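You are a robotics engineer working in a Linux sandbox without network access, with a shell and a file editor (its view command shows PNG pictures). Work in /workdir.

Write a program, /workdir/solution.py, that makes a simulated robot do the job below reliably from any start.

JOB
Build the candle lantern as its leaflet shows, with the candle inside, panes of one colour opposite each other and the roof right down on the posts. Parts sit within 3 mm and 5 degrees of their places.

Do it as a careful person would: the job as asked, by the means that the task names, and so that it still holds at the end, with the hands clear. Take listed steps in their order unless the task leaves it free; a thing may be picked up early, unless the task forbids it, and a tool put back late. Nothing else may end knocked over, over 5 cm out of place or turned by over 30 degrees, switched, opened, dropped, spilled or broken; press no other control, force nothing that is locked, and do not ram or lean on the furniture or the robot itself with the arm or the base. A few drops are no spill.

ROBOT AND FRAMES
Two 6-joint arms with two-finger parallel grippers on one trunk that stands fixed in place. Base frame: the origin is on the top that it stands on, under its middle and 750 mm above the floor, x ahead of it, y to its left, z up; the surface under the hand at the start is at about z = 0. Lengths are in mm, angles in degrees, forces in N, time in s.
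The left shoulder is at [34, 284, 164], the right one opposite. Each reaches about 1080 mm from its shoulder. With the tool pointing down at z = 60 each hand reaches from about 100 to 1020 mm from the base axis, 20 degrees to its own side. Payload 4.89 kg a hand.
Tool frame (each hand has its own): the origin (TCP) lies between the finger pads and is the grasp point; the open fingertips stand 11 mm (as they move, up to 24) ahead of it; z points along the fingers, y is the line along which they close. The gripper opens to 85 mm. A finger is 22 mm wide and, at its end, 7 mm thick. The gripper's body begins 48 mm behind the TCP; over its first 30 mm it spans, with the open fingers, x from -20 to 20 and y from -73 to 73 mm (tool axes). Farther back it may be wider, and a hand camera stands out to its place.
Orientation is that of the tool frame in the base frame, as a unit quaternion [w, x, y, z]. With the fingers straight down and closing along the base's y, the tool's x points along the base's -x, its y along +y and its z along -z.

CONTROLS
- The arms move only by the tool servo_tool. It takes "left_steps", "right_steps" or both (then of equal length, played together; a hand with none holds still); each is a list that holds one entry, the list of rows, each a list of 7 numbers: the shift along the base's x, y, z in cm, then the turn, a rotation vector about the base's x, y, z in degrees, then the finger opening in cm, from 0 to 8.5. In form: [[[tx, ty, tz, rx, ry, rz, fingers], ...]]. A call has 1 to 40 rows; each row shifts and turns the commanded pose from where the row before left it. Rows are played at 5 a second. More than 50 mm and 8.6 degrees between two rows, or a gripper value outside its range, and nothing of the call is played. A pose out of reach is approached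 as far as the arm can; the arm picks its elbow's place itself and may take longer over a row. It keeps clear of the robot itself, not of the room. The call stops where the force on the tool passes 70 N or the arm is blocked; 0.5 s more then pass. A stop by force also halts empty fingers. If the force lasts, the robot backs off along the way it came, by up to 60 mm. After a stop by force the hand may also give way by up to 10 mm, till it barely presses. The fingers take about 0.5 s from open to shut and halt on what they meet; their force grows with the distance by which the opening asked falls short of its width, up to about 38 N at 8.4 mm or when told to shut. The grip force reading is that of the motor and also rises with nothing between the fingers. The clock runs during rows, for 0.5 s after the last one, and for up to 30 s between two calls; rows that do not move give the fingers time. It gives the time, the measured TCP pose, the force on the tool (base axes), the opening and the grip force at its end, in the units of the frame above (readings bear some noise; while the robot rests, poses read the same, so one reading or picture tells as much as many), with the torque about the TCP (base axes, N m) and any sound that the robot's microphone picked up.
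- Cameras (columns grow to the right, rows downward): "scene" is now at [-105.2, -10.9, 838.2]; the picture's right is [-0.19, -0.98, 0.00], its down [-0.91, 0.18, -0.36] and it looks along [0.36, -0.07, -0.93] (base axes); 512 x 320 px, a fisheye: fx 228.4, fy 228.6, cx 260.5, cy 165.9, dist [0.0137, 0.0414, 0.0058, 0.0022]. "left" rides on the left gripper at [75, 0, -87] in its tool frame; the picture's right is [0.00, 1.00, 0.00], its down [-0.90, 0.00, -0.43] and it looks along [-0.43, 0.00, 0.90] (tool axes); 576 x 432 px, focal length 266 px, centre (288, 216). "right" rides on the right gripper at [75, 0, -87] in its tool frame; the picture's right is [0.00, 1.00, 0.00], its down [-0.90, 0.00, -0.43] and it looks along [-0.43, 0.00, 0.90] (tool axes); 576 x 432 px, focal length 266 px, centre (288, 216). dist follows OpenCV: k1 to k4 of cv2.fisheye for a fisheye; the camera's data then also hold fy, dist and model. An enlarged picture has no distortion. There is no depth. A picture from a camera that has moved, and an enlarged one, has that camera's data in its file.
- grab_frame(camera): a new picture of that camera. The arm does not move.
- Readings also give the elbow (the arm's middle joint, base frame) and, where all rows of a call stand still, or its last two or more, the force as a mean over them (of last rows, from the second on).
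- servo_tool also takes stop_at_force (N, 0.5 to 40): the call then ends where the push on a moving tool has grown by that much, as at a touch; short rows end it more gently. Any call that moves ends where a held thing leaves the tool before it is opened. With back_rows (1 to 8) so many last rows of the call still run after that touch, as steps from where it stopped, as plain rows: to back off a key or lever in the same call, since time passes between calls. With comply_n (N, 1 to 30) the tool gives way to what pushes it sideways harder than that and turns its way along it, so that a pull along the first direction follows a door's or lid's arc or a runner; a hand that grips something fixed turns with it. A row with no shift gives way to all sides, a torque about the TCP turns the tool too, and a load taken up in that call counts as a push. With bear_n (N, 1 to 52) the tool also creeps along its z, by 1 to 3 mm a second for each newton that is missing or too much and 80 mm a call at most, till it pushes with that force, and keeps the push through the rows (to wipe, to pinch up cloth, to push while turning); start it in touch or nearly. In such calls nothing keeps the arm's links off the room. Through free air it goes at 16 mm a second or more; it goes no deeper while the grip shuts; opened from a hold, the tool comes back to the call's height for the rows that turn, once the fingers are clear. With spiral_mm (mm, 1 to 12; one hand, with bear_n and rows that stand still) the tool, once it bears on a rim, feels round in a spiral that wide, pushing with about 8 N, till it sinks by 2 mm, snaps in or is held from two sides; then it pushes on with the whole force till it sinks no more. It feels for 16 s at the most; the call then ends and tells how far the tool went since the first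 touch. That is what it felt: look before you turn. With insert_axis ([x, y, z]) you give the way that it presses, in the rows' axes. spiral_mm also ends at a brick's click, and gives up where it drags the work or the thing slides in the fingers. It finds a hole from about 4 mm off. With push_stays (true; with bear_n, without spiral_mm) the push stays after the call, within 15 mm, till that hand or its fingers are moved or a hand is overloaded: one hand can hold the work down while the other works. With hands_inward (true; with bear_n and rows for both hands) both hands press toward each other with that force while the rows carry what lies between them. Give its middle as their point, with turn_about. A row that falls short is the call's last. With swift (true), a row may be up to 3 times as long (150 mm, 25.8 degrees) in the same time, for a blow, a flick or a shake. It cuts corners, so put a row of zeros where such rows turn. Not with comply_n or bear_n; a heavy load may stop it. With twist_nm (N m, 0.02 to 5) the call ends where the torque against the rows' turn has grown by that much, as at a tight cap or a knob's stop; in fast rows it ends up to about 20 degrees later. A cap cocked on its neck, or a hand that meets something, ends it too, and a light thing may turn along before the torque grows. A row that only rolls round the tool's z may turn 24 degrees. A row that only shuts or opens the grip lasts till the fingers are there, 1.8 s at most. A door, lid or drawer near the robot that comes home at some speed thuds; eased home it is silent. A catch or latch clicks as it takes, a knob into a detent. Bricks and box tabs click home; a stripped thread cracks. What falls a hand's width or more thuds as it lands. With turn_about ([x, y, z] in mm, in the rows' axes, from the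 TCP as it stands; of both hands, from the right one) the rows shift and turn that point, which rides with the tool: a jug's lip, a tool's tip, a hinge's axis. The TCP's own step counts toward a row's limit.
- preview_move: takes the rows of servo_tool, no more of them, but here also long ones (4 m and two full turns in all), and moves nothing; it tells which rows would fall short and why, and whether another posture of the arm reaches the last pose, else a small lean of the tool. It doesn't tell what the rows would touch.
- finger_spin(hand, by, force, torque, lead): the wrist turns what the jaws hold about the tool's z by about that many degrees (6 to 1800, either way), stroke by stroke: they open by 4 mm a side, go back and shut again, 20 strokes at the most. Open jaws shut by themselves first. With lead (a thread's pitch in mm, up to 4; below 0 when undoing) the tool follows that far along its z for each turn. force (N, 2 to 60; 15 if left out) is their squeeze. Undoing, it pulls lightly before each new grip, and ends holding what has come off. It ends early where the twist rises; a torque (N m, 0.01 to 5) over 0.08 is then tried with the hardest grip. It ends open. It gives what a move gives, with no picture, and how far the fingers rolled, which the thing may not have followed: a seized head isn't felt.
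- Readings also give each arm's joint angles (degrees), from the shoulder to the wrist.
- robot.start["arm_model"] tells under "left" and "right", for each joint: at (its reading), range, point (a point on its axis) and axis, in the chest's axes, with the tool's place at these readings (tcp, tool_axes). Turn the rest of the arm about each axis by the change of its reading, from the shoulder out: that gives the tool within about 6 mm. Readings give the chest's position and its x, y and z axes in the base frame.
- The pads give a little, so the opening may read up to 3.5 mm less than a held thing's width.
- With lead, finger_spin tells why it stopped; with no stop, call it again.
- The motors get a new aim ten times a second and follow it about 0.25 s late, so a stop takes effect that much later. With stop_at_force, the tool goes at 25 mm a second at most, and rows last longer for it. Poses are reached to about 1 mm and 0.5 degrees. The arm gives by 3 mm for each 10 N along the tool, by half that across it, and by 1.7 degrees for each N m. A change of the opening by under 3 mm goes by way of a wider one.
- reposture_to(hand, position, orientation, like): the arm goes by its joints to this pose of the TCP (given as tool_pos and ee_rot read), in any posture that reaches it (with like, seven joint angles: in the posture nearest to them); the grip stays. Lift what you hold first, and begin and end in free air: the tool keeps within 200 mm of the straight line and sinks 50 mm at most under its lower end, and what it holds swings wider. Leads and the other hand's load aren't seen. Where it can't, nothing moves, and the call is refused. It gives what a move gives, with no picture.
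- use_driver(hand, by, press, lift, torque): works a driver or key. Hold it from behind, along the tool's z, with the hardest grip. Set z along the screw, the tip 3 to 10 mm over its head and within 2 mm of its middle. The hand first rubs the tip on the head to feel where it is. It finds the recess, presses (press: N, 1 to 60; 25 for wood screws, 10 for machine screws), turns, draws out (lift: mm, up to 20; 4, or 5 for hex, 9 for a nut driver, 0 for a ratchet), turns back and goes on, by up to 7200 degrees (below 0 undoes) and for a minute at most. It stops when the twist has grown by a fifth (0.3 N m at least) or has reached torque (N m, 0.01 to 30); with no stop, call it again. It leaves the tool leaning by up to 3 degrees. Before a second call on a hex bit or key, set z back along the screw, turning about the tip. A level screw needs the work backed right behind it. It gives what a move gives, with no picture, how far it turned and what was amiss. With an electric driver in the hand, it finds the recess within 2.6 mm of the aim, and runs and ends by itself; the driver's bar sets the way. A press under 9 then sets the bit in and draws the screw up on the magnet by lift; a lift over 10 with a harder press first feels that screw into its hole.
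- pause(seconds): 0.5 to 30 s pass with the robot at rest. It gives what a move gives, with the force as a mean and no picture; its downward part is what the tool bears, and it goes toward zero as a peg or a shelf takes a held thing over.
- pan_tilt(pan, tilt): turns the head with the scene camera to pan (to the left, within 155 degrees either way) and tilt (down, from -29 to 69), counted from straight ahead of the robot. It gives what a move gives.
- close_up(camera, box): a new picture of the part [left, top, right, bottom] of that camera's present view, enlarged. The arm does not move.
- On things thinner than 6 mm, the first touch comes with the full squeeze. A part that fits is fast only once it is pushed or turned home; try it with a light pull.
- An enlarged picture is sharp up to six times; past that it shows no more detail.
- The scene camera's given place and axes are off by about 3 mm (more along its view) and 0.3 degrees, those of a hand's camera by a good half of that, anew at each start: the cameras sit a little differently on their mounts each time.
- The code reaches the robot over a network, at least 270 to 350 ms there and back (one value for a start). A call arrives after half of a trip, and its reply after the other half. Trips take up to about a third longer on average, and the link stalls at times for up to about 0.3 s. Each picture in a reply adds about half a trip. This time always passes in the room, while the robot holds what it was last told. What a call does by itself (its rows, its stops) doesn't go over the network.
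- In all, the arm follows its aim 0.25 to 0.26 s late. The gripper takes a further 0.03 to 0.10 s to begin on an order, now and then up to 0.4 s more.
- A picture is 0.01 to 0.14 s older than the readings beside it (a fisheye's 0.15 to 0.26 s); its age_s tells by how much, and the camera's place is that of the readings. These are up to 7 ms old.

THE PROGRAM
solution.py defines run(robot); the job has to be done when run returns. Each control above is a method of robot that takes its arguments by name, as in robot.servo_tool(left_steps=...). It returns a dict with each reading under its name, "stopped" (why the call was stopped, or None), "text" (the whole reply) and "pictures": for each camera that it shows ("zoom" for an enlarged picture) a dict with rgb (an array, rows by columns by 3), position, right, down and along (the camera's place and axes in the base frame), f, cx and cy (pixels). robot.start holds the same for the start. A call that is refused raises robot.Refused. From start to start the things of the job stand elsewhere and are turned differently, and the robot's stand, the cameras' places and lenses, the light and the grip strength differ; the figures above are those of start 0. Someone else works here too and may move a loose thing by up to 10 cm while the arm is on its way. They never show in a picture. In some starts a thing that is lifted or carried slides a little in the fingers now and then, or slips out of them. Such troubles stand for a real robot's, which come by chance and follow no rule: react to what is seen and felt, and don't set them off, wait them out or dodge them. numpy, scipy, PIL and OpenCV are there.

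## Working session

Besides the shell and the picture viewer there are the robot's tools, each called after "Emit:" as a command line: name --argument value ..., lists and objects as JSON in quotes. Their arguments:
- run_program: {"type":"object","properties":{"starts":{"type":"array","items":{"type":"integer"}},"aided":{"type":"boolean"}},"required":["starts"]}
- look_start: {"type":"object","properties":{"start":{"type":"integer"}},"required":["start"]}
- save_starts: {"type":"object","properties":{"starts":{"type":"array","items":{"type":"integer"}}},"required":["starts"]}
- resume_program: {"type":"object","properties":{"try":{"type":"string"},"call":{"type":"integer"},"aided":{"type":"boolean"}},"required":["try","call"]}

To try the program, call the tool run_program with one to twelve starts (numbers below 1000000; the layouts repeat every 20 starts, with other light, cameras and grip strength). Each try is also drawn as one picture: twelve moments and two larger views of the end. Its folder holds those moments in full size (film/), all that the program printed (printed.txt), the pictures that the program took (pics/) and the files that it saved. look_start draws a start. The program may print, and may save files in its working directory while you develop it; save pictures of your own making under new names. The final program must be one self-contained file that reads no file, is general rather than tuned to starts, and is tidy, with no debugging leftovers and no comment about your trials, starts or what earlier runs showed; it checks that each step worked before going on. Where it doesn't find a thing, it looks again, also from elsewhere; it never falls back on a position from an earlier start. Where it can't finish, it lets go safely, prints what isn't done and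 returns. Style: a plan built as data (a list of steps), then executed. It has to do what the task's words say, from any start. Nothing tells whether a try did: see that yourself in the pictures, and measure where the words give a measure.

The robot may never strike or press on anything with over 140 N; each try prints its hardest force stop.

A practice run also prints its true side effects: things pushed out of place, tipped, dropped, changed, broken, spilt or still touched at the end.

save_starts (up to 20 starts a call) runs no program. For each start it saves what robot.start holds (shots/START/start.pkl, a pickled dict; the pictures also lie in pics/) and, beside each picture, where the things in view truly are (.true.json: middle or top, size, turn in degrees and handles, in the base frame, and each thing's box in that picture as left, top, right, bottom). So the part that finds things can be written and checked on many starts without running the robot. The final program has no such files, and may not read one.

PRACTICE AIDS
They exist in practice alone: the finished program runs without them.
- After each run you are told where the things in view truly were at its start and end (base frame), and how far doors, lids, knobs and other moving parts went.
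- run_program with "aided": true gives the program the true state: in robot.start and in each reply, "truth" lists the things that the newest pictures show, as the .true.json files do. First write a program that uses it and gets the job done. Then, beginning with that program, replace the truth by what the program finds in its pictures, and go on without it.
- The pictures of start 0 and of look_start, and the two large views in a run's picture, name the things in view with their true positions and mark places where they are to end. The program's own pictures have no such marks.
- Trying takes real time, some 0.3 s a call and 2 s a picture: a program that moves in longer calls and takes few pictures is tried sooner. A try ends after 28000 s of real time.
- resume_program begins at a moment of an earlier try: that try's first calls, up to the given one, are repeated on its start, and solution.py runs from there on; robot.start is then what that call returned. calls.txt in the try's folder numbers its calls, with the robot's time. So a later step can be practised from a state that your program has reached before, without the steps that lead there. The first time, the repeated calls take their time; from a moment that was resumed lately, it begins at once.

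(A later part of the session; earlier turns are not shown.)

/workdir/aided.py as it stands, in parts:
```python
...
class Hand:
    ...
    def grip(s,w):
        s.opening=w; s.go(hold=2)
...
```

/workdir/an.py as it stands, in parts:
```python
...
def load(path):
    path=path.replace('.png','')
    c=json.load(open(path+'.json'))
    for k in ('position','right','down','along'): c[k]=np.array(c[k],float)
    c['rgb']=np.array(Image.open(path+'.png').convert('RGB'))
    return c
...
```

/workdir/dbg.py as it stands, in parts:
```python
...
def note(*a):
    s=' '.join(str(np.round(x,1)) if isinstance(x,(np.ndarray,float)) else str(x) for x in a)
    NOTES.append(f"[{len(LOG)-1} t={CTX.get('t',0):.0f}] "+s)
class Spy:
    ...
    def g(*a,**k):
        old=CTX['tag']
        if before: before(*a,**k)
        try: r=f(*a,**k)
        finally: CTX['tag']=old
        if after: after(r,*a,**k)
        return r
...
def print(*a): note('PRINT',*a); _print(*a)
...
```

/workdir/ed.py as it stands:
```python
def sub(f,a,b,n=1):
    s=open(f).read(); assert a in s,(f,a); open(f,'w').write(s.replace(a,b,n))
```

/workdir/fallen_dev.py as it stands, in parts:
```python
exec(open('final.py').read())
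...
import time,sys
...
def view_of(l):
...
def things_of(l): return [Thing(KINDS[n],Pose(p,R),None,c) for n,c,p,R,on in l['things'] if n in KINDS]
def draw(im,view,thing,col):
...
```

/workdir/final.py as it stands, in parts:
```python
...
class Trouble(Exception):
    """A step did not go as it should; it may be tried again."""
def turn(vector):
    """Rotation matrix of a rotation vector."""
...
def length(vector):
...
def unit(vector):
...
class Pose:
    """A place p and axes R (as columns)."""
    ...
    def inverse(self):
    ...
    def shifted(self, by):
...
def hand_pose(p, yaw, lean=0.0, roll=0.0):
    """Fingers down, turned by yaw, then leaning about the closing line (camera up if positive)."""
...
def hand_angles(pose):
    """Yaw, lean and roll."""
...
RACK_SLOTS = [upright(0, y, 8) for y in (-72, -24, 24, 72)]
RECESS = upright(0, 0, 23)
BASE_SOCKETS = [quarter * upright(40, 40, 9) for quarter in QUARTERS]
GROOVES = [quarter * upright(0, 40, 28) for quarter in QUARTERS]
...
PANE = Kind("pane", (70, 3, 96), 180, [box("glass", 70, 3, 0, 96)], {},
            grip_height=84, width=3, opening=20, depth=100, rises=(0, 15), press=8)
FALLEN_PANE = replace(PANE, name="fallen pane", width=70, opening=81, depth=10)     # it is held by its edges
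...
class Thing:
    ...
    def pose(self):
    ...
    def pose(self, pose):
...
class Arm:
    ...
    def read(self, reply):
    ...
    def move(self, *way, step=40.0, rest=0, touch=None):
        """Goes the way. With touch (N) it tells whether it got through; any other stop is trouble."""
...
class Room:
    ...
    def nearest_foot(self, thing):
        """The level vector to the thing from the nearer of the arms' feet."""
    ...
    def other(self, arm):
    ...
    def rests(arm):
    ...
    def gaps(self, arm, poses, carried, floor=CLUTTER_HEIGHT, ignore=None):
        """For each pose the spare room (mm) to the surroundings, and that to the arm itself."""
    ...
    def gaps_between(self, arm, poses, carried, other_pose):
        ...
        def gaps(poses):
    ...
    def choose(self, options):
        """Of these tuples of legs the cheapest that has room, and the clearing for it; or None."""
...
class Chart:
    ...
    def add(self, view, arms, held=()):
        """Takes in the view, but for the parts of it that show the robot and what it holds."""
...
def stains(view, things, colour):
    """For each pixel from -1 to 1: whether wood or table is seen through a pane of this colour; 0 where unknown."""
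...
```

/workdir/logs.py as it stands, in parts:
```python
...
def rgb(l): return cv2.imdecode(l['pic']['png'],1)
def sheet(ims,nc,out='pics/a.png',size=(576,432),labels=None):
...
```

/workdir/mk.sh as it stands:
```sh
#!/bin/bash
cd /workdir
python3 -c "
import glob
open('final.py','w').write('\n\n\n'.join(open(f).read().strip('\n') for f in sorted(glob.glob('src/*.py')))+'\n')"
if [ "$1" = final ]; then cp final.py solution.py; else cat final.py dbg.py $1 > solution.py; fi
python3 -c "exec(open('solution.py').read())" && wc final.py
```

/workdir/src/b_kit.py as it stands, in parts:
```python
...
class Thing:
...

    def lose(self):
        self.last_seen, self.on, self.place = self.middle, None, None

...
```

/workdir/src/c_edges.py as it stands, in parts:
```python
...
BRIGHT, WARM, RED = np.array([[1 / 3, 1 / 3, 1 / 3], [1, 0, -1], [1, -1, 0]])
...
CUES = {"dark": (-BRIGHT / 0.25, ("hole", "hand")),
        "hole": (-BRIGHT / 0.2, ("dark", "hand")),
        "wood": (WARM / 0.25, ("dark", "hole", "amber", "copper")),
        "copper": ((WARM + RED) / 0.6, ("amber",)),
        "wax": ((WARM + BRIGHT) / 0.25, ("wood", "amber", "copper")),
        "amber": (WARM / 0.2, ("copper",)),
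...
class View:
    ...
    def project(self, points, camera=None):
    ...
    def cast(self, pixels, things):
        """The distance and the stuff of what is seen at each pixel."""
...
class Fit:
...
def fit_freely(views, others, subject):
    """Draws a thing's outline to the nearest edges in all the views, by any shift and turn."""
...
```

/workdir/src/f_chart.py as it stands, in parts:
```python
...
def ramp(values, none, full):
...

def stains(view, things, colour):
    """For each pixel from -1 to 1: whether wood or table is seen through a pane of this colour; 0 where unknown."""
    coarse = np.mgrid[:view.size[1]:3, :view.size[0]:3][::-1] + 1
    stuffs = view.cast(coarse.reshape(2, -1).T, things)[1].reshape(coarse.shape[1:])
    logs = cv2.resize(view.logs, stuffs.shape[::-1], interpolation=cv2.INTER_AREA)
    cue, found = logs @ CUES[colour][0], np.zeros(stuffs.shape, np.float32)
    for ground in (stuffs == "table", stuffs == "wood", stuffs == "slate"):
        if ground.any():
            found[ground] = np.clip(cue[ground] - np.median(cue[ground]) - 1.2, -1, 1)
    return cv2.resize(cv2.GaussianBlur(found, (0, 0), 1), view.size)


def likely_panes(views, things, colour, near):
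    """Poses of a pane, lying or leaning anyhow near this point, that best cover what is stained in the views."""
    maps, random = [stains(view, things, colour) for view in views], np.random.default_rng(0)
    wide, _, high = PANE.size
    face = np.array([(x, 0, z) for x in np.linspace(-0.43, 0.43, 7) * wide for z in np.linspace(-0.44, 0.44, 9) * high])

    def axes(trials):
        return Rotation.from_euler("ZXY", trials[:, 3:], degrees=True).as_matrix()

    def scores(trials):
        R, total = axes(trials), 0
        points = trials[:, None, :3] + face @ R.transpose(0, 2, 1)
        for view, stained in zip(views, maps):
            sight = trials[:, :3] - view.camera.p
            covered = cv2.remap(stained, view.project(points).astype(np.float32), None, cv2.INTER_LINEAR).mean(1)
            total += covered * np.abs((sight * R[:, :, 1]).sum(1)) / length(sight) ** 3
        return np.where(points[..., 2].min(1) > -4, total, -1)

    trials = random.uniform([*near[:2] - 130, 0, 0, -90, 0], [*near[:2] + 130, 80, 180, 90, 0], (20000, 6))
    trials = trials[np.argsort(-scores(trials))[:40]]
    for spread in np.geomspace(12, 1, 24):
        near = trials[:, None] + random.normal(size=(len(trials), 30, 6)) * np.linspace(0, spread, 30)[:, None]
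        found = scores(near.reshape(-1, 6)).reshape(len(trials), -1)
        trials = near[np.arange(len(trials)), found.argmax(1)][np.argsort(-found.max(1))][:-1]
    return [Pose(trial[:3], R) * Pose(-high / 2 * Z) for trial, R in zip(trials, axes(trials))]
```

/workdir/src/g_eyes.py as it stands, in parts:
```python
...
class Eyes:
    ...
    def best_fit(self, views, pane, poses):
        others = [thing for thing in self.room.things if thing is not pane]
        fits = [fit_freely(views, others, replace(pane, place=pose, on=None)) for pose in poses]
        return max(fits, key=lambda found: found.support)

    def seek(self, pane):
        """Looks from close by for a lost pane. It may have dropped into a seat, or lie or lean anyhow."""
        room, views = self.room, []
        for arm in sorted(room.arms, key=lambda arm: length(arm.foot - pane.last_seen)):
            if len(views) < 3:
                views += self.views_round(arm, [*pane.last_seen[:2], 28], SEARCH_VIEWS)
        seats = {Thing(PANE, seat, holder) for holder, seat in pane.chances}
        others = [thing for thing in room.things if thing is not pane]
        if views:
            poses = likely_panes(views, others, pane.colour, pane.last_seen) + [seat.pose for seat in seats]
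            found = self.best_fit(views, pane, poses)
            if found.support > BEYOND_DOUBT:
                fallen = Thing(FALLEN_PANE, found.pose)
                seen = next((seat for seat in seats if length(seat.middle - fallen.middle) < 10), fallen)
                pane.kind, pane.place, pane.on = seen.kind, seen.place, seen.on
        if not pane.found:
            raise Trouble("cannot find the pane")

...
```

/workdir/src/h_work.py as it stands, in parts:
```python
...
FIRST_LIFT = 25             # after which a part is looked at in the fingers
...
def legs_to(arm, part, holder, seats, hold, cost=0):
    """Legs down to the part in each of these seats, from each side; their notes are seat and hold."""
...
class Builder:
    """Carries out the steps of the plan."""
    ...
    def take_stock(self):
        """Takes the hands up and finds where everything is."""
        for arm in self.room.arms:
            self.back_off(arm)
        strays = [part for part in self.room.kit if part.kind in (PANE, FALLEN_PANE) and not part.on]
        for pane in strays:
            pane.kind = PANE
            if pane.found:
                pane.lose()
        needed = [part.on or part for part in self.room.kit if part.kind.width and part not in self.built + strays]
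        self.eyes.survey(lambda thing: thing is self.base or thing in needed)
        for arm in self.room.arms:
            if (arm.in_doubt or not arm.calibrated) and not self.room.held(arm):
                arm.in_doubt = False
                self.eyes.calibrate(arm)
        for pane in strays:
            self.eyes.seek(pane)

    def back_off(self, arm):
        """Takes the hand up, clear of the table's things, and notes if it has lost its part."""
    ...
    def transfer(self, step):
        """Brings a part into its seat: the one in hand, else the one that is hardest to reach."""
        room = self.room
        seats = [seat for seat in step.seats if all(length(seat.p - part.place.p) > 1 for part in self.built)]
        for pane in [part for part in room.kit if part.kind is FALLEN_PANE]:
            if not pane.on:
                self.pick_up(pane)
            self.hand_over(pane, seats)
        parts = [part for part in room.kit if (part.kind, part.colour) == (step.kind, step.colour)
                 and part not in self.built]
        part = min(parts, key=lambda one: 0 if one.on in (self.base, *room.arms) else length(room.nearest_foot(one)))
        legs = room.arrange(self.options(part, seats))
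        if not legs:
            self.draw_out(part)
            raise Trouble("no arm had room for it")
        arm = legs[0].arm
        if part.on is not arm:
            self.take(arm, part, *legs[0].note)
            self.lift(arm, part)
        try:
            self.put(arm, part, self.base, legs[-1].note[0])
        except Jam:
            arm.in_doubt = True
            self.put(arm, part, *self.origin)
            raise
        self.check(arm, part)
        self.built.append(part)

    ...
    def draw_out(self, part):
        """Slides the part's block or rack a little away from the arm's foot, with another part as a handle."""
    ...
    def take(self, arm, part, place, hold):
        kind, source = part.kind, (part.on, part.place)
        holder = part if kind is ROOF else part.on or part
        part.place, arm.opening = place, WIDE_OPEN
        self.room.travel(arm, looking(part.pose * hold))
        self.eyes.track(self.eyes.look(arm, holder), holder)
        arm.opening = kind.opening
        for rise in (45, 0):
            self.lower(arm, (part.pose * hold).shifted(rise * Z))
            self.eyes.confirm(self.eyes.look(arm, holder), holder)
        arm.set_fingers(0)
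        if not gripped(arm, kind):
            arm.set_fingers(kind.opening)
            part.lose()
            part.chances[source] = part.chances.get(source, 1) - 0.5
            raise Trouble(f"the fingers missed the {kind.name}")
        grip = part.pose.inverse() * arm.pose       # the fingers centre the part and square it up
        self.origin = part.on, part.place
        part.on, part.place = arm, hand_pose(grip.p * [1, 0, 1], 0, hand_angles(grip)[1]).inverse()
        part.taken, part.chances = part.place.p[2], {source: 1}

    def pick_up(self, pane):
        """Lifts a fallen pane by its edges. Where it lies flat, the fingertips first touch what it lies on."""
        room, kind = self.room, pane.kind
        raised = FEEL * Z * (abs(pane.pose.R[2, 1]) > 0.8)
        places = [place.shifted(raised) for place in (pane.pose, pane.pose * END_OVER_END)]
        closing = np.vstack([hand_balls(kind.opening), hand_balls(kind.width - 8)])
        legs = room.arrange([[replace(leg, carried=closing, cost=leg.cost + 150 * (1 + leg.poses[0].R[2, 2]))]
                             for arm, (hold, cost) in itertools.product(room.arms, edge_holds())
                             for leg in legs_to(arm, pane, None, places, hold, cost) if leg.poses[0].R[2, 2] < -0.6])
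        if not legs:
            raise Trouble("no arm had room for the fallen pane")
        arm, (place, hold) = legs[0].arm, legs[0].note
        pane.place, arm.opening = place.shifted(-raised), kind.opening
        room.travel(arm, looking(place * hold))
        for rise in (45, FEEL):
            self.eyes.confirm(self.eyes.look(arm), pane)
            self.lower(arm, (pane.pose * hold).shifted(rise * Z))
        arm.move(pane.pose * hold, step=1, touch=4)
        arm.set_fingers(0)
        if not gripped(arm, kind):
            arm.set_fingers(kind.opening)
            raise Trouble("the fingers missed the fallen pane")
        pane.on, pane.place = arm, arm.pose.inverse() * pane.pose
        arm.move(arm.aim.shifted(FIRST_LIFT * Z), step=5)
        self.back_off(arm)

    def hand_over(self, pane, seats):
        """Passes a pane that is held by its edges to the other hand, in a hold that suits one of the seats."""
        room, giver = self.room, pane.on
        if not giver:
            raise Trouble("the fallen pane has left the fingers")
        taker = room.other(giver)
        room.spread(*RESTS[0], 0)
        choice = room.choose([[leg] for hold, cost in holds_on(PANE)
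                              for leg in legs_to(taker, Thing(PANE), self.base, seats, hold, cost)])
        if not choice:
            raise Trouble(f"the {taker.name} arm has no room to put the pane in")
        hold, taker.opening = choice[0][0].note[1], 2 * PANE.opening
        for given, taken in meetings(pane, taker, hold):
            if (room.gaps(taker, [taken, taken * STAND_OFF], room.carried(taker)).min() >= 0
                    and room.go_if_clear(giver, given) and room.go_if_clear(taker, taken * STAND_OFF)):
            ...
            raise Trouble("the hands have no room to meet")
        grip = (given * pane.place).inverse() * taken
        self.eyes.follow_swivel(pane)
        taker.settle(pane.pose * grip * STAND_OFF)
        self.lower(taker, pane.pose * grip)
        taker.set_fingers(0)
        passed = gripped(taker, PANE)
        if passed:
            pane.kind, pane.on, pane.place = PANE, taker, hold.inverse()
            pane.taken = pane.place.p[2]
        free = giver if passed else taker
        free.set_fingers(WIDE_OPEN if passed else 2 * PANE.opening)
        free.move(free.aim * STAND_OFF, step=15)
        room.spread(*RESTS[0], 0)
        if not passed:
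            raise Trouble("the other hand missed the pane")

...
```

```bash
cd /workdir; cat > fn.sh <<'E'
for d in runs/$1*; do echo "== $d"; grep -E "BEST|seek|picked|passed|PRINT|STOPPED|JAM|Error|confirm  pane" $d/notes.txt | sed 's/ between the posts//; s/ t=[0-9]*//; s/ moved None None//' | cut -c1-${2:-150}; done
E
bash fn.sh 053
```

```text
== runs/053_start304
[47] PRINT amber pane 1: DROP
[54]  BEST seek 4 sup 1.0 [ 329.5 -299.6   56.6] 3 err [-0.5 -0.6  0.6] yaw -0.7 tilt 3 moved 2.1 2.5
[54]  seek pane pane rack
[65] PRINT amber pane 2: DROP
[71]  BEST seek 3 sup 0.7 [ 570.6 -262.5   76.6] 11 err [120.6  50.5  12.6] yaw 8.0 tilt 32 moved 112.0 14.3
[71]  seek pane pane rack
[74] PRINT amber pane 2: the fingers missed the pane
[80]  BEST seek 3 sup 0.7 [ 569.8 -253.2   83.3] 72 err [119.8  59.8  19.3] yaw 67.8 tilt 32 moved 117.2 96.0
[80]  seek pane pane rack
[83] PRINT amber pane 2: the fingers missed the pane
[89]  BEST seek 3 sup 0.7 [ 568.8 -262.7   78.7] 10 err [118.8  50.3  14.7] yaw 8.0 tilt 32
[89] PRINT amber pane 2: cannot find the pane
[95]  BEST seek 3 sup 0.7 [ 568.3 -262.6   79. ] 10 err [118.3  50.4  15. ] yaw 7.8 tilt 32
[95] PRINT amber pane 2: cannot find the pane
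[101]  BEST seek 3 sup 0.7 [ 571.  -262.4   76.3] 11 err [121.   50.6  12.3] yaw 8.4 tilt 32
[101] PRINT amber pane 2: cannot find the pane
[101] PRINT Giving up, as it failed 6 times. Not done: amber pane 2; blue pane 1 between the posts; blue pane 2 between the posts; roof down on the po
== runs/053_start307
[47] PRINT amber pane 1: DROP
[54]  BEST seek 4 sup 1.0 [ 308.5 -223.7   64.8] 32 err [-0.5 -0.7  0.8] yaw 0.2 tilt 32 moved 26.2 32.3
[54]  seek fallen pane None
[55]  confirm  pane 1.0 1.4
[56]  confirm  pane 1.0 0.2
[56]  picked ('left', 70.3, array([-35., -26.,   0.]), array([  0.1, -10.2,  61.1]), 58)
[58]  BEST over 2 sup 0.8 [350.6  -1.5 280.4] 65 err [-0.4  0.5  0.4] yaw -0.4 tilt 115 moved 0.9 0.4
[58]  passed right 2.8
[65] PRINT amber pane 2: DROP
[71]  BEST seek 3 sup 0.6 [ 518.2 -199.4   56.5] 19 err [ 77.2 -32.4  54.5] yaw -87.9 tilt 90
[71] PRINT amber pane 2: cannot find the pane
[77]  BEST seek 3 sup 0.6 [ 511.4 -204.2   74.8] 70 err [ 70.4 -37.2  72.8] yaw -28.6 tilt 90
[77] PRINT amber pane 2: cannot find the pane
[83]  BEST seek 3 sup 0.6 [ 519.2 -198.9   55.1] 19 err [ 78.2 -31.9  53.1] yaw -88.0 tilt 90
[83] PRINT amber pane 2: cannot find the pane
[89]  BEST seek 3 sup 0.6 [ 518.  -199.5   57.1] 19 err [ 77.  -32.5  55.1] yaw -87.9 tilt 90
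[89] PRINT amber pane 2: cannot find the pane
[95]  BEST seek 3 sup 0.6 [ 518.4 -199.1   56.2] 19 err [ 77.4 -32.1  54.2] yaw -88.0 tilt 90
[95] PRINT amber pane 2: cannot find the pane
[95] PRINT Giving up, as it failed 6 times. Not done: amber pane 2; blue pane 1 between the posts; blue pane 2 between the posts; roof down on the pos
== runs/053_start308
[10] PRINT candle into the round recess: the candle has moved
[52] PRINT amber pane 1: DROP
[59]  BEST seek 4 sup 1.0 [ 223.  -320.5   64.7] 32 err [ 0.  -0.5  0.7] yaw -0.6 tilt 32 moved 26.1 179.7
[59]  seek fallen pane None
[59] PRINT amber pane 1: no arm had room for the fallen pane
[66]  BEST seek 4 sup 1.0 [ 222.9 -320.    65.3] 32 err [-0.1 -0.   1.3] yaw -0.4 tilt 32 moved 26.4 179.8
[66]  seek fallen pane None
[66] PRINT amber pane 1: no arm had room for the fallen pane
[73]  BEST seek 4 sup 1.0 [ 223.  -320.3   64.7] 32 err [-0.  -0.3  0.7] yaw -0.4 tilt 32 moved 26.2 179.8
[73]  seek fallen pane None
[73] PRINT amber pane 1: no arm had room for the fallen pane
[80]  BEST seek 4 sup 1.0 [ 223.  -320.3   64.7] 32 err [ 0.  -0.3  0.7] yaw -0.6 tilt 32 moved 26.2 179.7
[80]  seek fallen pane None
[80] PRINT amber pane 1: no arm had room for the fallen pane
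[87]  BEST seek 4 sup 0.9 [ 222.9 -320.2   64.9] 32 err [-0.1 -0.2  0.9] yaw -0.6 tilt 32 moved 26.2 179.6
[87]  seek fallen pane None
[87] PRINT amber pane 1: no arm had room for the fallen pane
[87] PRINT Giving up, as it failed 6 times. Not done: amber pane 1; amber pane 2 between the posts; blue pane 1 between the posts; blue pane 2 between
== runs/053_start312
[47] PRINT amber pane 1: DROP
[54]  BEST seek 4 sup 1.0 [ 208.6 -244.9   20.3] 69 err [-0.4  0.1  0.3] yaw -2.0 tilt 110
[54]  seek fallen pane None
[55]  confirm  pane 1.0 0.5
[56]  confirm  pane 0.9 0.2
[56]  picked ('left', 70.9, array([ 13., -21.,  -3.]), array([  0.6, -13.7,  60.3]), 90)
[58]  BEST over 2 sup 0.9 [349.5  -1.4 281.1] 46 err [-0.5  0.6  0.1] yaw 1.0 tilt 46 moved 0.9 0.9
[58]  passed right 3.0
[65] PRINT amber pane 2: DROP
[72]  BEST seek 4 sup 1.0 [ 442.6 -250.4   20.7] 68 err [-1.4 -0.4  1.7] yaw 0.3 tilt 112
[72]  seek fallen pane None
[73]  confirm  pane 1.0 0.2
[74]  confirm  pane 1.0 0.9
[74]  picked ('right', 70.2, array([ 4., 14., -0.]), array([ 0.4, 15.1, 62.1]), 82)
[76]  BEST over 2 sup 0.8 [349.7   1.2 282.2] 46 err [-0.3  0.2  0.2] yaw 0.6 tilt 46 moved 1.4 0.7
[76]  passed left 2.8
[83] PRINT blue pane 1: DROP
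[90]  BEST seek 4 sup 1.0 [ 251.5 -264.6   28.7] 90 err [0.5 0.4 0.7] yaw -0.2 tilt 90
[90]  seek fallen pane None
[91]  confirm  pane 1.0 0.1
[92]  confirm  pane 1.0 0.1
[92]  picked ('right', 70.6, array([ 5., -0., -0.]), array([  0.1, -13.6,  59.8]), 90)
[94]  BEST over 2 sup 1.0 [348.3  -2.1 280.1] 45 err [ 0.3 -0.1  0.1] yaw 0.4 tilt 45 moved 0.9 0.5
[94]  passed left 2.9
[101] PRINT blue pane 2: DROP
[108]  BEST seek 4 sup 1.0 [ 324.8 -256.2   28.7] 90 err [-0.2 -0.2  0.7] yaw -0.4 tilt 90 moved 37.8 166.3
[108]  seek fallen pane None
[109]  confirm  pane 1.0 0.2
[110]  confirm  pane 1.0 0.3
[110]  picked ('right', 70.4, array([24.,  0., -0.]), array([ -0.8, -13.6,  61.4]), 90)
[112]  BEST over 2 sup 1.0 [349.6   1.6 278. ] 46 err [ 0.6 -0.4  0. ] yaw 1.2 tilt 45 moved 1.4 0.8
[112]  passed left 2.7
[122] PRINT The lantern is built.
```

```bash
cd /workdir && cat >> fallen_dev.py <<'E'
def cases(pattern):
    for run in sorted(sum((glob.glob(p) for p in pattern.split(',')),[])):
        L=load(run)
        for (tag,step),G in itertools.groupby(L,lambda l:(l['tag'],l['step'])):
            V=list(G)
            if tag not in('seek','fallen') or (tag=='fallen' and step=='blue'): continue
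            lift=[l for l in L[:V[0]['i']] if l['tag']=='lift'][-1]
            known=[t for t,e in zip(things_of(lift),lift['things']) if t.kind is PANE and e[4]!='arm']
            things=[t for t in things_of(V[0]) if t.kind is not PANE or any(length(t.pose.p-k.pose.p)<15 for k in known)]
            U=[u for l in V for u in l['truth'] if u['name']=='lantern pane']
            u=max(U,key=lambda u:min(length(t.middle-u['centre']) for t in known))
            yield run[-12:-9]+run[-3:]+' '+step[:12]+f" {V[0]['i']}",V,things,step.split()[0],lift['tool'][0],u
E
cat > t65.py <<'E'
exec(open('fallen_dev.py').read())
ims=[];lab=[];seen=set()
for name,V,things,colour,near,u in cases('runs/052*,runs/053*'):
    if name[:-3] in seen: continue
    seen.add(name[:-3]); out=[]
    for l in V[:3]:
        v=view_of(l); coarse=np.mgrid[:432:3,:576:3][::-1]+1
        st=v.cast(coarse.reshape(2,-1).T,things)[1].reshape(144,192); logs=cv2.resize(v.logs,(192,144),interpolation=cv2.INTER_AREA)@np.array([BRIGHT,WARM,RED]).T
        px=(v.project(np.array(u['centre']))/3).astype(int); g=st[px[1],px[0]]
        r=logs-np.median(logs[st=='table'],0); m=(st=='table')&(r[...,1]>0.5)
        out.append(f"{g[:4]}{np.round(logs[px[1],px[0]]-np.median(logs[st==g],0),2)}")
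    if colour=='amber': print(name,u['tilt'],*out,'| warm on table',m.sum(),np.round(np.median(r[m],0),2) if m.any() else '')
    if name.startswith(('053304 amber pane 2 6','053307 amber pane 2 6')):
        for l in V[:2]: ims+= [rgb(l),np.dstack([((stains(view_of(l),things,colour)+1)*127).astype(np.uint8)]*3)]
sheet(ims,4,size=(384,288))
E
python3 t65.py
```

```text
052300 amber 13 0 wood[-0.64  0.55  0.31] wood[-0.32  0.1   0.11] wood[-0.53  0.48  0.28] | warm on table 164 [-0.2   0.7   0.42]
052302 amber 13 32 wood[-0.3   0.22  0.15] wood[-0.41  0.37  0.19] wood[-0.5  0.4  0.2] | warm on table 661 [-0.37  1.2   0.7 ]
052303 amber 13 0 hole[0.07 0.73 0.32] wood[-0.34  0.15  0.11] wood[-0.6   0.5   0.27] | warm on table 1958 [-0.56  1.21  0.71]
052304 amber 13 90 wood[-0.44  1.    0.33] wood[-0.3   0.76  0.27] wood[-0.35  0.95  0.3 ] | warm on table 1757 [-0.46  1.19  0.7 ]
052305 amber 13 0 tabl[-0.44  0.81  0.5 ] wood[-0.54  0.26  0.17] tabl[-0.23  0.68  0.43] | warm on table 1893 [-0.34  1.16  0.69]
052306 amber 13 5 blue[-0.25  0.91  0.56] wood[-0.08  0.23  0.14] blue[-0.05  0.76  0.38] | warm on table 226 [-0.31  0.63  0.39]
052307 amber 13 32 wood[0.04 0.44 0.16] wood[0.11 0.29 0.1 ] wood[-0.12  0.58  0.21] | warm on table 547 [-0.61  1.27  0.74]
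052308 amber 13 32 wood[-0.13  0.5   0.2 ] wood[-0.09  0.58  0.27] | warm on table 840 [-0.51  1.19  0.73]
052309 amber 13 90 tabl[0.22 0.81 0.37] tabl[0.62 0.4  0.21] tabl[0.09 0.91 0.41] | warm on table 1566 [-0.5   0.94  0.45]
053304 amber pane 1 51 3 hole[ 0.07  0.   -0.  ] wood[-0.32  0.27  0.14] wood[-0.03  0.2   0.08] | warm on table 1505 [-0.88  1.1   0.66]
053304 amber pane 2 69 32 wood[-0.54  0.53  0.26] wood[-0.27  0.38  0.18] wood[-0.63  0.7   0.33] | warm on table 1145 [-0.69  1.18  0.69]
053307 amber pane 1 51 32 wood[-0.02  0.52  0.21] wood[-0.24  0.68  0.26] blue[-0.18  0.42  0.11] | warm on table 620 [-0.89  1.21  0.72]
053307 amber pane 2 69 90 tabl[0.35 0.38 0.21] tabl[0.08 0.52 0.29] tabl[-0.02  0.5   0.29] | warm on table 1245 [-0.86  1.17  0.68]
053308 amber pane 1 56 32 wood[-0.24  0.44  0.23] wood[-0.4   0.56  0.27] wood[-0.12  0.6   0.26] | warm on table 3828 [-0.73  0.98  0.61]
053312 amber pane 1 51 110 tabl[-0.16  0.92  0.47] tabl[0.05 0.81 0.41] tabl[-0.41  1.69  0.65] | warm on table 2805 [-0.91  1.04  0.63]
053312 amber pane 2 69 112 tabl[-0.22  0.89  0.44] tabl[-0.06  0.78  0.39] tabl[-0.26  0.9   0.46] | warm on table 1115 [-0.62  1.24  0.74]
```

View /workdir/pics/a.png

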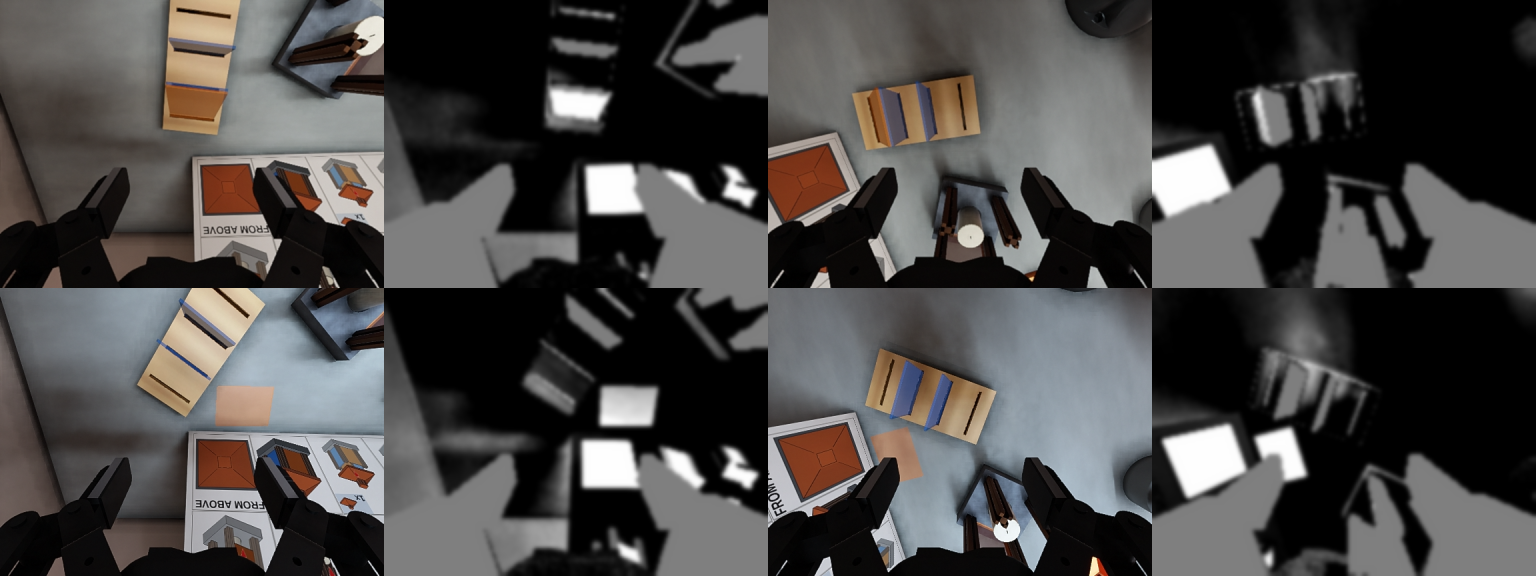

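```bash
cd /workdir && python3 - <<'E'
from ed import sub
s=open('src/f_chart.py').read()
s=s[:s.index('def stains(')].rstrip('\n')+'''


def stains(view, things, colour):
    """For each pixel, from -1 to 1: whether it shows plain ground through a pane of this colour; 0 where unknown."""
    coarse = np.mgrid[:view.size[1]:3, :view.size[0]:3][::-1] + 1
    stuffs = view.cast(coarse.reshape(2, -1).T, things)[1].reshape(coarse.shape[1:])
    logs = cv2.resize(view.logs, stuffs.shape[::-1], interpolation=cv2.INTER_AREA)
    found = np.zeros(stuffs.shape, np.float32)
    for ground in (stuffs == "table", stuffs == "wood", stuffs == "slate"):
        if ground.any():
            change = logs[ground] - np.median(logs[ground], 0)
            not_copper = 2 * ramp(change @ RED, 0.65, 0.5) - 1
            found[ground] = np.clip(change @ CUES[colour][0] - 1.2, -1, not_copper)
    return cv2.resize(cv2.GaussianBlur(found, (0, 0), 1), view.size)


def likely_panes(views, things, colour, near):
    """Poses of a pane, lying or leaning anyhow near this point, that best cover what is stained in the views."""
    maps, random = [stains(view, things, colour) for view in views], np.random.default_rng(0)
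    wide, _, high = PANE.size
    face = np.array([(x, 0, z) for x in np.linspace(-0.43, 0.43, 7) * wide for z in np.linspace(-0.44, 0.44, 9) * high])

    def axes(trials):
        return Rotation.from_euler("ZXY", trials[:, 3:], degrees=True).as_matrix()

    def scores(trials):
        R, total = axes(trials), 0
        points = trials[:, None, :3] + face @ R.transpose(0, 2, 1)
        for view, stained in zip(views, maps):
            sight = trials[:, :3] - view.camera.p
            covered = cv2.remap(stained, view.project(points).astype(np.float32), None, cv2.INTER_LINEAR).mean(1)
            total += covered * np.abs((sight * R[:, :, 1]).sum(1)) / length(sight) ** 3
        return np.where(points[..., 2].min(1) > -4, total, -1)

    def leaders(trials, count, crowd):
        """The best trials, but no more than a crowd of them at one place."""
        trials = trials[np.argsort(-scores(trials))[:600]]
        better_nearby = np.tril(length(trials[:, None, :3] - trials[:, :3]) < 40, -1).sum(1)
        return trials[better_nearby < crowd][:count]

    low, top = [*near[:2] - 160, 0, 0, -90, 0], [*near[:2] + 160, 80, 180, 90, 0]
    trials = leaders(random.uniform(low, top, (30000, 6)), 80, 20)
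    for spread in np.geomspace(12, 1, 24):
        moved = trials[:, None] + random.normal(size=(len(trials), 30, 6)) * np.linspace(0, spread, 30)[:, None]
        trials = moved[np.arange(len(trials)), scores(moved.reshape(-1, 6)).reshape(len(trials), -1).argmax(1)]
    trials = leaders(trials, 16, 6)
    return [Pose(trial[:3], R) * Pose(-high / 2 * Z) for trial, R in zip(trials, axes(trials))]
'''
open('src/f_chart.py','w').write(s)
E
./mk.sh x_fall.py; cat > t66.py <<'E'
exec(open('fallen_dev.py').read())
ims=[];lab=[];seen={}
for name,V,things,colour,near,u in cases(sys.argv[1]):
    key=name.rsplit(' ',1)[0],u['tilt']
    seen[key]=seen.get(key,0)+1
    if seen[key]>1: continue
    views=[view_of(l) for l in V]; t0=time.time()
    fits=[fit_freely(views,things,Thing(PANE,c,None,colour)) for c in likely_panes(views,things,colour,near)]
    d=np.array([length(f.pose(48*Z)-u['centre']) for f in fits]); s=np.array([f.support for f in fits]); k=s.argmax()
    if len(sys.argv)<3 or d[k]>2.5 or s[k]<0.85: print(name,len(V),'z',u['centre'][2],'tilt',u['tilt'],'| err %.1f sup %.2f'%(d[k],s[k]),'n good',(d<3).sum(),'best wrong %.2f'%s[d>4].max(initial=0),'t %.1f'%(time.time()-t0))
    if d[k]>2.5:
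        for l,v in (list(zip(V,views))*2)[:4]:
            ims.append(draw(rgb(l).copy(),v,Thing(PANE,fits[k].pose),(0,255,0))); lab.append(name)
if ims: sheet(ims[:12],4,size=(384,288),labels=lab)
E
python3 t66.py 'runs/052*,runs/053*'
cat > t67.py <<'E'
# offline: room to pick up a fallen pane, for all layouts and the usual ways of lying
exec(open('fallen_dev.py').read())
import collections
class R:
    start=pickle.load(open(sorted(glob.glob('shots/*/start.pkl'))[0],'rb')); Refused=KeyError
    def preview_move(**k): return {'text':'every row is in reach'}
class Done(Exception): pass
def lying(slot,how,d):
    y=RACK_SLOTS[slot].p[1]
    if how=='lean': return Pose([0,y-d*1,23.5],turn(X*-d*32))
    if how=='flat': return Pose([0,y+d*2,27.7],turn(X*-d*90))
    if how=='slant': return Pose([0,y+d*-1,37],turn(X*-d*111))
    if how=='table': return Pose([0,y+d*30,1.5],turn(X*-d*90))
    if how=='stand': return Pose([0,y+d*5,26.2])
runs=sorted(glob.glob('runs/0[2-5]*/log.pkl'))[::-1]; lay={}
try: lay=pickle.load(open('lay.pkl','rb'))
except Exception:
    for f in runs:
        n=int(f.split('start')[1].split('/')[0])%20
        if n in lay: continue
        L=pickle.load(open(f,'rb')); m=re.search(r'survey \[ ?(-?\d+)\.\d* +(\d+)',open(f[:-7]+'notes.txt').read())
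        l=next((l for l in L if l['tag']=='take' and 'things' in l),None)
        if l and m: lay[n]=l['things'],[float(m[1]),float(m[2])],pickle.load(open(glob.glob(f'shots/{n}/start.pkl')[0],'rb'))
    for v in lay.values(): v[2].pop('pictures')
    pickle.dump(lay,open('lay.pkl','wb'))
def scene(n,order,how,outward):
    R.start=lay[n][2]; b=Builder(R); room=b.room; room.sides=lay[n][1]
    for t in room.kit[:5]: t.place=next(Pose(p,M) for k,c,p,M,on in lay[n][0] if k==t.kind.name)
    for a in room.arms: a.aim=a.pose=room.rests(a)[1]; a.calibrated=True
    room.kit[3].on,room.kit[3].place=room.base,RECESS
    for t,s in zip(room.kit[5:9],BASE_SOCKETS): t.on,t.place=room.base,s
    panes=room.kit[9:]; rack=room.kit[2]
    if n==1: rack.place=rack.place.shifted(34*unit(room.nearest_foot(rack)))
    idx=[0,3,1,2] if length(room.nearest_foot(panes[0]))<length(room.nearest_foot(panes[3])) else [3,0,2,1]
    for k,g in zip(idx[:order],(0,2,1,3)): panes[k].on,panes[k].place=room.base,GROOVES[g]
    k=idx[order]; p=panes[k]; p.kind,p.on,p.place=FALLEN_PANE,None,rack.pose*lying(k,how,outward*(1 if k>1 else -1))
    return b,p
CASES=[(0,'lean',-1),(0,'slant',1),(0,'stand',1),(1,'lean',-1),(1,'slant',1),(1,'stand',1),(2,'lean',-1),(2,'flat',1),(3,'flat',-1),(3,'flat',1),(3,'stand',1)]
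if __name__=='__main__' and len(sys.argv)>1:
  for n in eval(sys.argv[1]):
    out=[]
    for c in CASES:
        b,p=scene(n,*c)
        def arrange(options): raise Done(b.room.choose(options))
        b.room.arrange=arrange; t0=time.time()
        try: b.pick_up(p)
        except Done as e:
            r=e.args[0]
            out.append('%s%d,%d'%(r[0][0].arm.name[0],round(hand_angles(r[0][0].poses[0])[1]),round(np.degrees(np.arccos(-r[0][0].note[1].R[2,2])))) if r else '--')
    print(n,*['%-8s'%o for o in out],flush=True)
E
(python3 t67.py 'range(10)' > /tmp/o1 & sleep 45; python3 t67.py 'range(10,20)' > /tmp/o2; wait); cat /tmp/o1 /tmp/o2
```

```text
 1614 10107 82288 final.py
052300 amber 13 3 z 56.0 tilt 0 | err 181.9 sup 0.84 n good 0 best wrong 0.84 t 1.7
052302 amber 13 3 z 65.0 tilt 32 | err 0.2 sup 0.94 n good 6 best wrong 0.44 t 1.4
052303 amber 13 3 z 56.0 tilt 0 | err 145.3 sup 0.46 n good 0 best wrong 0.46 t 1.4
052304 amber 13 3 z 28.0 tilt 90 | err 1.1 sup 0.90 n good 6 best wrong 0.00 t 0.9
052305 amber 13 3 z 74.0 tilt 0 | err 0.9 sup 0.97 n good 6 best wrong 0.16 t 1.4
052306 amber 13 3 z 74.0 tilt 5 | err 116.9 sup 0.92 n good 6 best wrong 0.92 t 1.6
052307 amber 13 3 z 64.0 tilt 32 | err 118.6 sup 0.94 n good 0 best wrong 0.94 t 1.5
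052308 amber 13 2 z 66.0 tilt 32 | err 119.8 sup 0.93 n good 0 best wrong 0.93 t 1.2
052309 amber 13 3 z 2.0 tilt 90 | err 0.9 sup 0.98 n good 6 best wrong 0.00 t 0.8
053304 amber pane 1 51 4 z 56.0 tilt 3 | err 159.6 sup 0.16 n good 0 best wrong 0.16 t 1.7
053304 amber pane 2 69 3 z 64.0 tilt 32 | err 2.2 sup 0.96 n good 6 best wrong 0.81 t 1.6
053307 amber pane 1 51 4 z 64.0 tilt 32 | err 144.3 sup 0.74 n good 0 best wrong 0.74 t 1.9
053307 amber pane 2 69 3 z 2.0 tilt 90 | err 2.3 sup 0.98 n good 6 best wrong 0.00 t 1.3
053308 amber pane 1 56 4 z 64.0 tilt 32 | err 0.8 sup 0.97 n good 6 best wrong 0.03 t 1.6
053312 amber pane 1 51 4 z 20.0 tilt 110 | err 0.5 sup 0.96 n good 6 best wrong 0.00 t 1.7
053312 amber pane 2 69 4 z 19.0 tilt 112 | err 2.3 sup 0.97 n good 6 best wrong 0.17 t 1.1
053312 blue pane 1  87 4 z 28.0 tilt 90 | err 0.9 sup 0.98 n good 6 best wrong 0.00 t 0.9
053312 blue pane 2  105 4 z 28.0 tilt 90 | err 0.7 sup 0.98 n good 6 best wrong 0.00 t 1.0
0 l-10,42  l-5,74   r42,42   r26,58   r21,90   r42,42   l-10,42  l8,82    l0,90    r0,90    r42,42  
1 l-10,42  l19,50   r42,42   r26,58   r21,90   --       l-10,42  r16,74   r0,90    r0,90    r42,42  
2 r-10,42  l-13,82  r42,42   r26,58   r13,82   r-42,42  r-18,50  r0,90    r0,90    r0,90    r42,42  
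3 l-10,42  l3,66    r42,42   r26,58   r21,90   r42,42   l-18,50  l0,90    r8,82    r0,90    r42,42  
4 r-10,42  l-13,82  r42,42   r18,50   r13,82   r-42,42  r-18,50  r0,90    r0,90    r0,90    l-42,42 
5 r-10,42  l-21,90  r42,42   r18,50   r13,82   l-42,42  r-18,50  r0,90    r0,90    r0,90    l-42,42 
6 r-18,50  l-21,90  r42,42   r18,50   r13,82   r-42,42  r-18,50  r0,90    r0,90    r0,90    r-42,42 
7 l-26,58  l-21,90  l-42,42  r26,58   r21,90   r-42,42  r-18,50  r0,90    r0,90    r0,90    r42,42  
8 --       l19,50   r42,42   r26,58   r21,90   r42,42   l-10,42  l8,82    r8,82    r0,90    r42,42  
9 l-26,58  l-21,90  r42,42   r18,50   r21,90   r-42,42  r-18,50  r0,90    r0,90    r0,90    r42,42  
10 l-18,50  l-21,90  r42,42   r26,58   r21,90   r42,42   l-26,58  l0,90    r0,90    r0,90    r42,42  
11 l-26,58  l-21,90  r42,42   r26,58   r21,90   r42,42   r-10,42  r0,90    r0,90    r0,90    r42,42  
12 r-10,42  l-13,82  r42,42   r26,58   r13,82   r42,42   r-10,42  r0,90    r0,90    r0,90    r42,42  
13 l-26,58  l-21,90  r42,42   r18,50   r21,90   r42,42   r-10,42  r0,90    r0,90    r0,90    r42,42  
14 l-26,58  l-21,90  r42,42   r26,58   r21,90   r42,42   l-26,58  r8,82    r0,90    r0,90    r42,42  
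15 r-10,42  l-21,90  r42,42   r18,50   r13,82   l-42,42  r-10,42  r0,90    r0,90    r0,90    r42,42  
16 r-10,42  r3,66    r42,42   r26,58   r21,90   r-42,42  r-18,50  r0,90    r0,90    r0,90    r42,42  
17 --       --       r42,42   r26,58   r21,90   r42,42   l-18,50  r16,74   r0,90    r0,90    r42,42  
18 r-10,42  l-13,82  r42,42   r18,50   r13,82   l-42,42  r-10,42  r0,90    r0,90    r0,90    r42,42  
19 r-10,42  l-13,82  r42,42   r18,50   r13,82   r42,42   r-10,42  r0,90    r0,90    r0,90    r42,42  
```

```bash
cd /workdir && python3 - <<'E'
from ed import sub
f='src/f_chart.py'
s=open(f).read()
s=s[:s.index('    def scores(trials):')]+'''    def scores(trials, spread):
        """The rougher the trials, the less it counts against them that they cover unstained ground too."""
        R, total = axes(trials), 0
        points = trials[:, None, :3] + face @ R.transpose(0, 2, 1)
        for view, stained in zip(views, maps):
            sight = trials[:, :3] - view.camera.p
            area = np.abs((sight * R[:, :, 1]).sum(1)) / length(sight) ** 3
            covered = cv2.remap(stained, view.project(points).astype(np.float32), None, cv2.INTER_LINEAR)
            total += area * np.maximum(covered, -1 / spread).mean(1)
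        possible = [points[..., 2].min(1) > -4] + [length(trials[:, :3] - thing.middle) > 12 for thing in things]
        return np.where(np.all(possible, 0), total, -1)

    def leaders(trials, spread, count):
        """The best trials, but no more than a third of them at one place."""
        trials = trials[np.argsort(-scores(trials, spread))[:600]]
        better_nearby = np.tril(length(trials[:, None, :3] - trials[:, :3]) < 40, -1).sum(1)
        return trials[better_nearby < count / 3][:count]

    low, top = [*near[:2] - 160, 0, 0, -90, 0], [*near[:2] + 160, 80, 180, 90, 0]
    trials = leaders(random.uniform(low, top, (30000, 6)), 12, 90)
    for spread in np.geomspace(12, 1, 24):
        moved = trials[:, None] + random.normal(size=(len(trials), 30, 6)) * np.linspace(0, spread, 30)[:, None]
        best = scores(moved.reshape(-1, 6), spread).reshape(len(trials), -1).argmax(1)
        trials = moved[np.arange(len(trials)), best]
    trials = leaders(trials, 1, 15)
    return [Pose(trial[:3], R) * Pose(-high / 2 * Z) for trial, R in zip(trials, axes(trials))]
'''
open(f,'w').write(s)
sub('src/g_eyes.py','''        others = [thing for thing in self.room.things if thing is not pane]
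        fits = [fit_freely(views, others, replace(pane, place=pose, on=None)) for pose in poses]
        return max(fits, key=lambda found: found.support)
''','''        """The best fit of the pane from these first guesses, other than on top of another thing."""
        others = [thing for thing in self.room.things if thing is not pane]
        fits = [fit_freely(views, others, replace(pane, place=pose, on=None)) for pose in poses]
        fits = [found for found in fits
                if all(length(other.middle - Thing(PANE, found.pose).middle) > 12 for other in others)]
        return max(fits, key=lambda found: found.support, default=Fit(poses[0]))
''')
sub('t66.py',"    d=np.array(","    fits=[f for f in fits if all(length(t.middle-f.pose(48*Z))>12 for t in things)] or [Fit(Pose())]\n    d=np.array(")
E
./mk.sh x_fall.py; python3 t66.py 'runs/052*,runs/053*'
cat > t68.py <<'E'
exec(open('t67.py').read())
for n,c in ((8,CASES[0]),(17,CASES[0]),(17,CASES[1]),(1,CASES[5])):
    b,p=scene(n,*c); room=b.room
    def arrange(options): raise Done(options)
    room.arrange=arrange
    try: b.pick_up(p)
    except Done as e: legs=[o[0] for o in e.args[0]]
    print(n,c,np.round(p.middle),np.round(room.arms[1].foot),room.sides,len(legs))
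    rows=[]
    for leg in legs:
        g=room.gaps(leg.arm,leg.poses,leg.carried,leg.floor,leg.part).min(1)
        bt=max(room.gaps_between(leg.arm,leg.poses,leg.carried,r).min() for r in room.rests(room.other(leg.arm)))
        rows.append((round(min(*g,bt)),np.round(g).tolist(),round(bt),leg.arm.name,np.round(hand_angles(leg.poses[0])[:2]).tolist(),round(leg.note[1].p[2])))
    for r in sorted(rows)[::-1][:4]: print('  ',r)
E
python3 t68.py
```

```text
 1621 10188 82869 final.py
052300 amber 13 3 z 56.0 tilt 0 | err 2.0 sup 0.96 n good 5 best wrong 0.00 t 1.1
052302 amber 13 3 z 65.0 tilt 32 | err 0.2 sup 0.94 n good 5 best wrong 0.00 t 0.9
052303 amber 13 3 z 56.0 tilt 0 | err 0.9 sup 0.94 n good 5 best wrong 0.48 t 1.8
052304 amber 13 3 z 28.0 tilt 90 | err 1.2 sup 0.90 n good 5 best wrong 0.00 t 1.0
052305 amber 13 3 z 74.0 tilt 0 | err 0.9 sup 0.97 n good 5 best wrong 0.20 t 1.2
052306 amber 13 3 z 74.0 tilt 5 | err 0.7 sup 0.89 n good 5 best wrong 0.00 t 0.9
052307 amber 13 3 z 64.0 tilt 32 | err 1.3 sup 0.96 n good 4 best wrong 0.44 t 0.9
052308 amber 13 2 z 66.0 tilt 32 | err 1.5 sup 0.90 n good 5 best wrong 0.00 t 0.7
052309 amber 13 3 z 2.0 tilt 90 | err 0.8 sup 0.98 n good 5 best wrong 0.00 t 0.9
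053304 amber pane 1 51 4 z 56.0 tilt 3 | err 117.7 sup 0.16 n good 0 best wrong 0.16 t 2.1
053304 amber pane 2 69 3 z 64.0 tilt 32 | err 2.3 sup 0.96 n good 5 best wrong 0.00 t 1.0
053307 amber pane 1 51 4 z 64.0 tilt 32 | err 1.2 sup 0.96 n good 4 best wrong 0.86 t 1.3
053307 amber pane 2 69 3 z 2.0 tilt 90 | err 2.3 sup 0.98 n good 5 best wrong 0.00 t 1.0
053308 amber pane 1 56 4 z 64.0 tilt 32 | err 0.8 sup 0.96 n good 5 best wrong 0.00 t 1.2
053312 amber pane 1 51 4 z 20.0 tilt 110 | err 0.5 sup 0.96 n good 5 best wrong 0.00 t 1.2
053312 amber pane 2 69 4 z 19.0 tilt 112 | err 2.2 sup 0.97 n good 5 best wrong 0.00 t 1.1
053312 blue pane 1  87 4 z 28.0 tilt 90 | err 0.9 sup 0.98 n good 5 best wrong 0.00 t 1.2
053312 blue pane 2  105 4 z 28.0 tilt 90 | err 0.7 sup 0.98 n good 5 best wrong 0.00 t 1.1
8 (0, 'lean', -1) [ 219. -328.   64.] [  60. -420.  164.] [-588.0, 736.0] 48
   (-2, [-2.0, 141.0], -2, 'left', [27.0, -10.0], 84)
   (-8, [4.0, 141.0], -8, 'left', [27.0, -10.0], 72)
   (-12, [-3.0, 128.0], -12, 'left', [27.0, -18.0], 84)
   (-13, [9.0, 141.0], -13, 'left', [27.0, -10.0], 60)
17 (0, 'lean', -1) [ 259. -430.   64.] [  60. -420.  164.] [-744.0, 736.0] 48
   (-3, [-3.0, 127.0], 12, 'left', [-18.0, -10.0], 72)
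   (-5, [-5.0, 127.0], 8, 'left', [-18.0, -10.0], 60)
   (-7, [-7.0, 127.0], 2, 'left', [-18.0, -10.0], 48)
   (-12, [-12.0, 114.0], 9, 'left', [-18.0, -18.0], 84)
17 (0, 'slant', 1) [ 194. -409.   20.] [  60. -420.  164.] [-744.0, 736.0] 96
   (-2, [-2.0, 6.0], 323, 'right', [-18.0, 27.0], 84)
   (-6, [-2.0, -6.0], 317, 'right', [-18.0, 27.0], 72)
   (-14, [9.0, -14.0], 306, 'right', [-18.0, 19.0], 84)
   (-17, [-10.0, 134.0], -17, 'left', [-18.0, -5.0], 84)
1 (1, 'stand', 1) [ 365. -313.   74.] [  60. -420.  164.] [-640.0, 736.0] 32
   (-2, [-2.0, 76.0], 73, 'left', [22.0, -42.0], 84)
   (-3, [-3.0, 76.0], 65, 'left', [22.0, -42.0], 72)
   (-5, [-5.0, 76.0], 58, 'left', [22.0, -42.0], 60)
   (-6, [-6.0, 87.0], 416, 'right', [22.0, 42.0], 48)
```

```bash
cd /workdir && python3 - <<'E'
from ed import sub
f='src/h_work.py'
sub(f,'''        if not legs:
            raise Trouble("no arm had room for the fallen pane")
''','''        if not legs:
            self.draw_out(min((thing for thing in room.things if thing.kind is PANE),
                              key=lambda neighbour: length(neighbour.middle - pane.middle)))
            raise Trouble("no arm had room for the fallen pane")
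''')
sub(f,'''        pane.on, pane.place = arm, arm.pose.inverse() * pane.pose
        arm.move(arm.aim.shifted(FIRST_LIFT * Z), step=5)
        self.back_off(arm)
''','''        self.origin = None, pane.place
        pane.hold_in(arm, arm.pose.inverse() * pane.pose)
        arm.move(arm.aim.shifted(FIRST_LIFT * Z), step=5)
        self.back_off(arm)
        if not pane.on:
            raise Trouble("the fallen pane has left the fingers")
''')
sub(f,'''        room, giver = self.room, pane.on
        if not giver:
            raise Trouble("the fallen pane has left the fingers")
        taker = room.other(giver)
''','''        room, giver, taker = self.room, pane.on, self.room.other(pane.on)
''')
sub(f,'''            pane.kind, pane.on, pane.place = PANE, taker, hold.inverse()
            pane.taken = pane.place.p[2]
''','''            pane.kind = PANE
            pane.hold_in(taker, hold.inverse())
            holder, seat = next(iter(pane.chances))
            self.origin = holder, min(legs_to(taker, pane, holder, [seat], hold), key=lambda leg: leg.cost).note[0]
''')
sub(f,'''        self.origin = part.on, part.place
        part.on, part.place = arm, hand_pose(grip.p * [1, 0, 1], 0, hand_angles(grip)[1]).inverse()
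        part.taken, part.chances = part.place.p[2], {source: 1}
''','''        self.origin, part.chances = (part.on, part.place), {source: 1}
        part.hold_in(arm, hand_pose(grip.p * [1, 0, 1], 0, hand_angles(grip)[1]).inverse())
''')
sub('src/b_kit.py','''    def lose(self):''','''    def hold_in(self, arm, place):
        self.on, self.place, self.taken = arm, place, place.p[2]

    def lose(self):''')
sub('src/g_eyes.py','seats = {Thing(PANE, seat, holder) for holder, seat in pane.chances}','seats = [Thing(PANE, seat, holder) for holder, seat in pane.chances]')
sub('t67.py',"if n==1: rack","if n in (1,8,17): rack")
E
./mk.sh x_fall.py; python3 t67.py '8,17'
```

```text
 1627 10217 83269 final.py
8 l-10,42  l19,50   r42,42   r26,58   r21,90   r42,42   l-18,50  r8,82    r0,90    r0,90    r42,42  
17 l-10,42  r19,50   r42,42   r26,58   r21,90   l-42,42  r-10,42  r8,82    r0,90    r0,90    r42,42  
```

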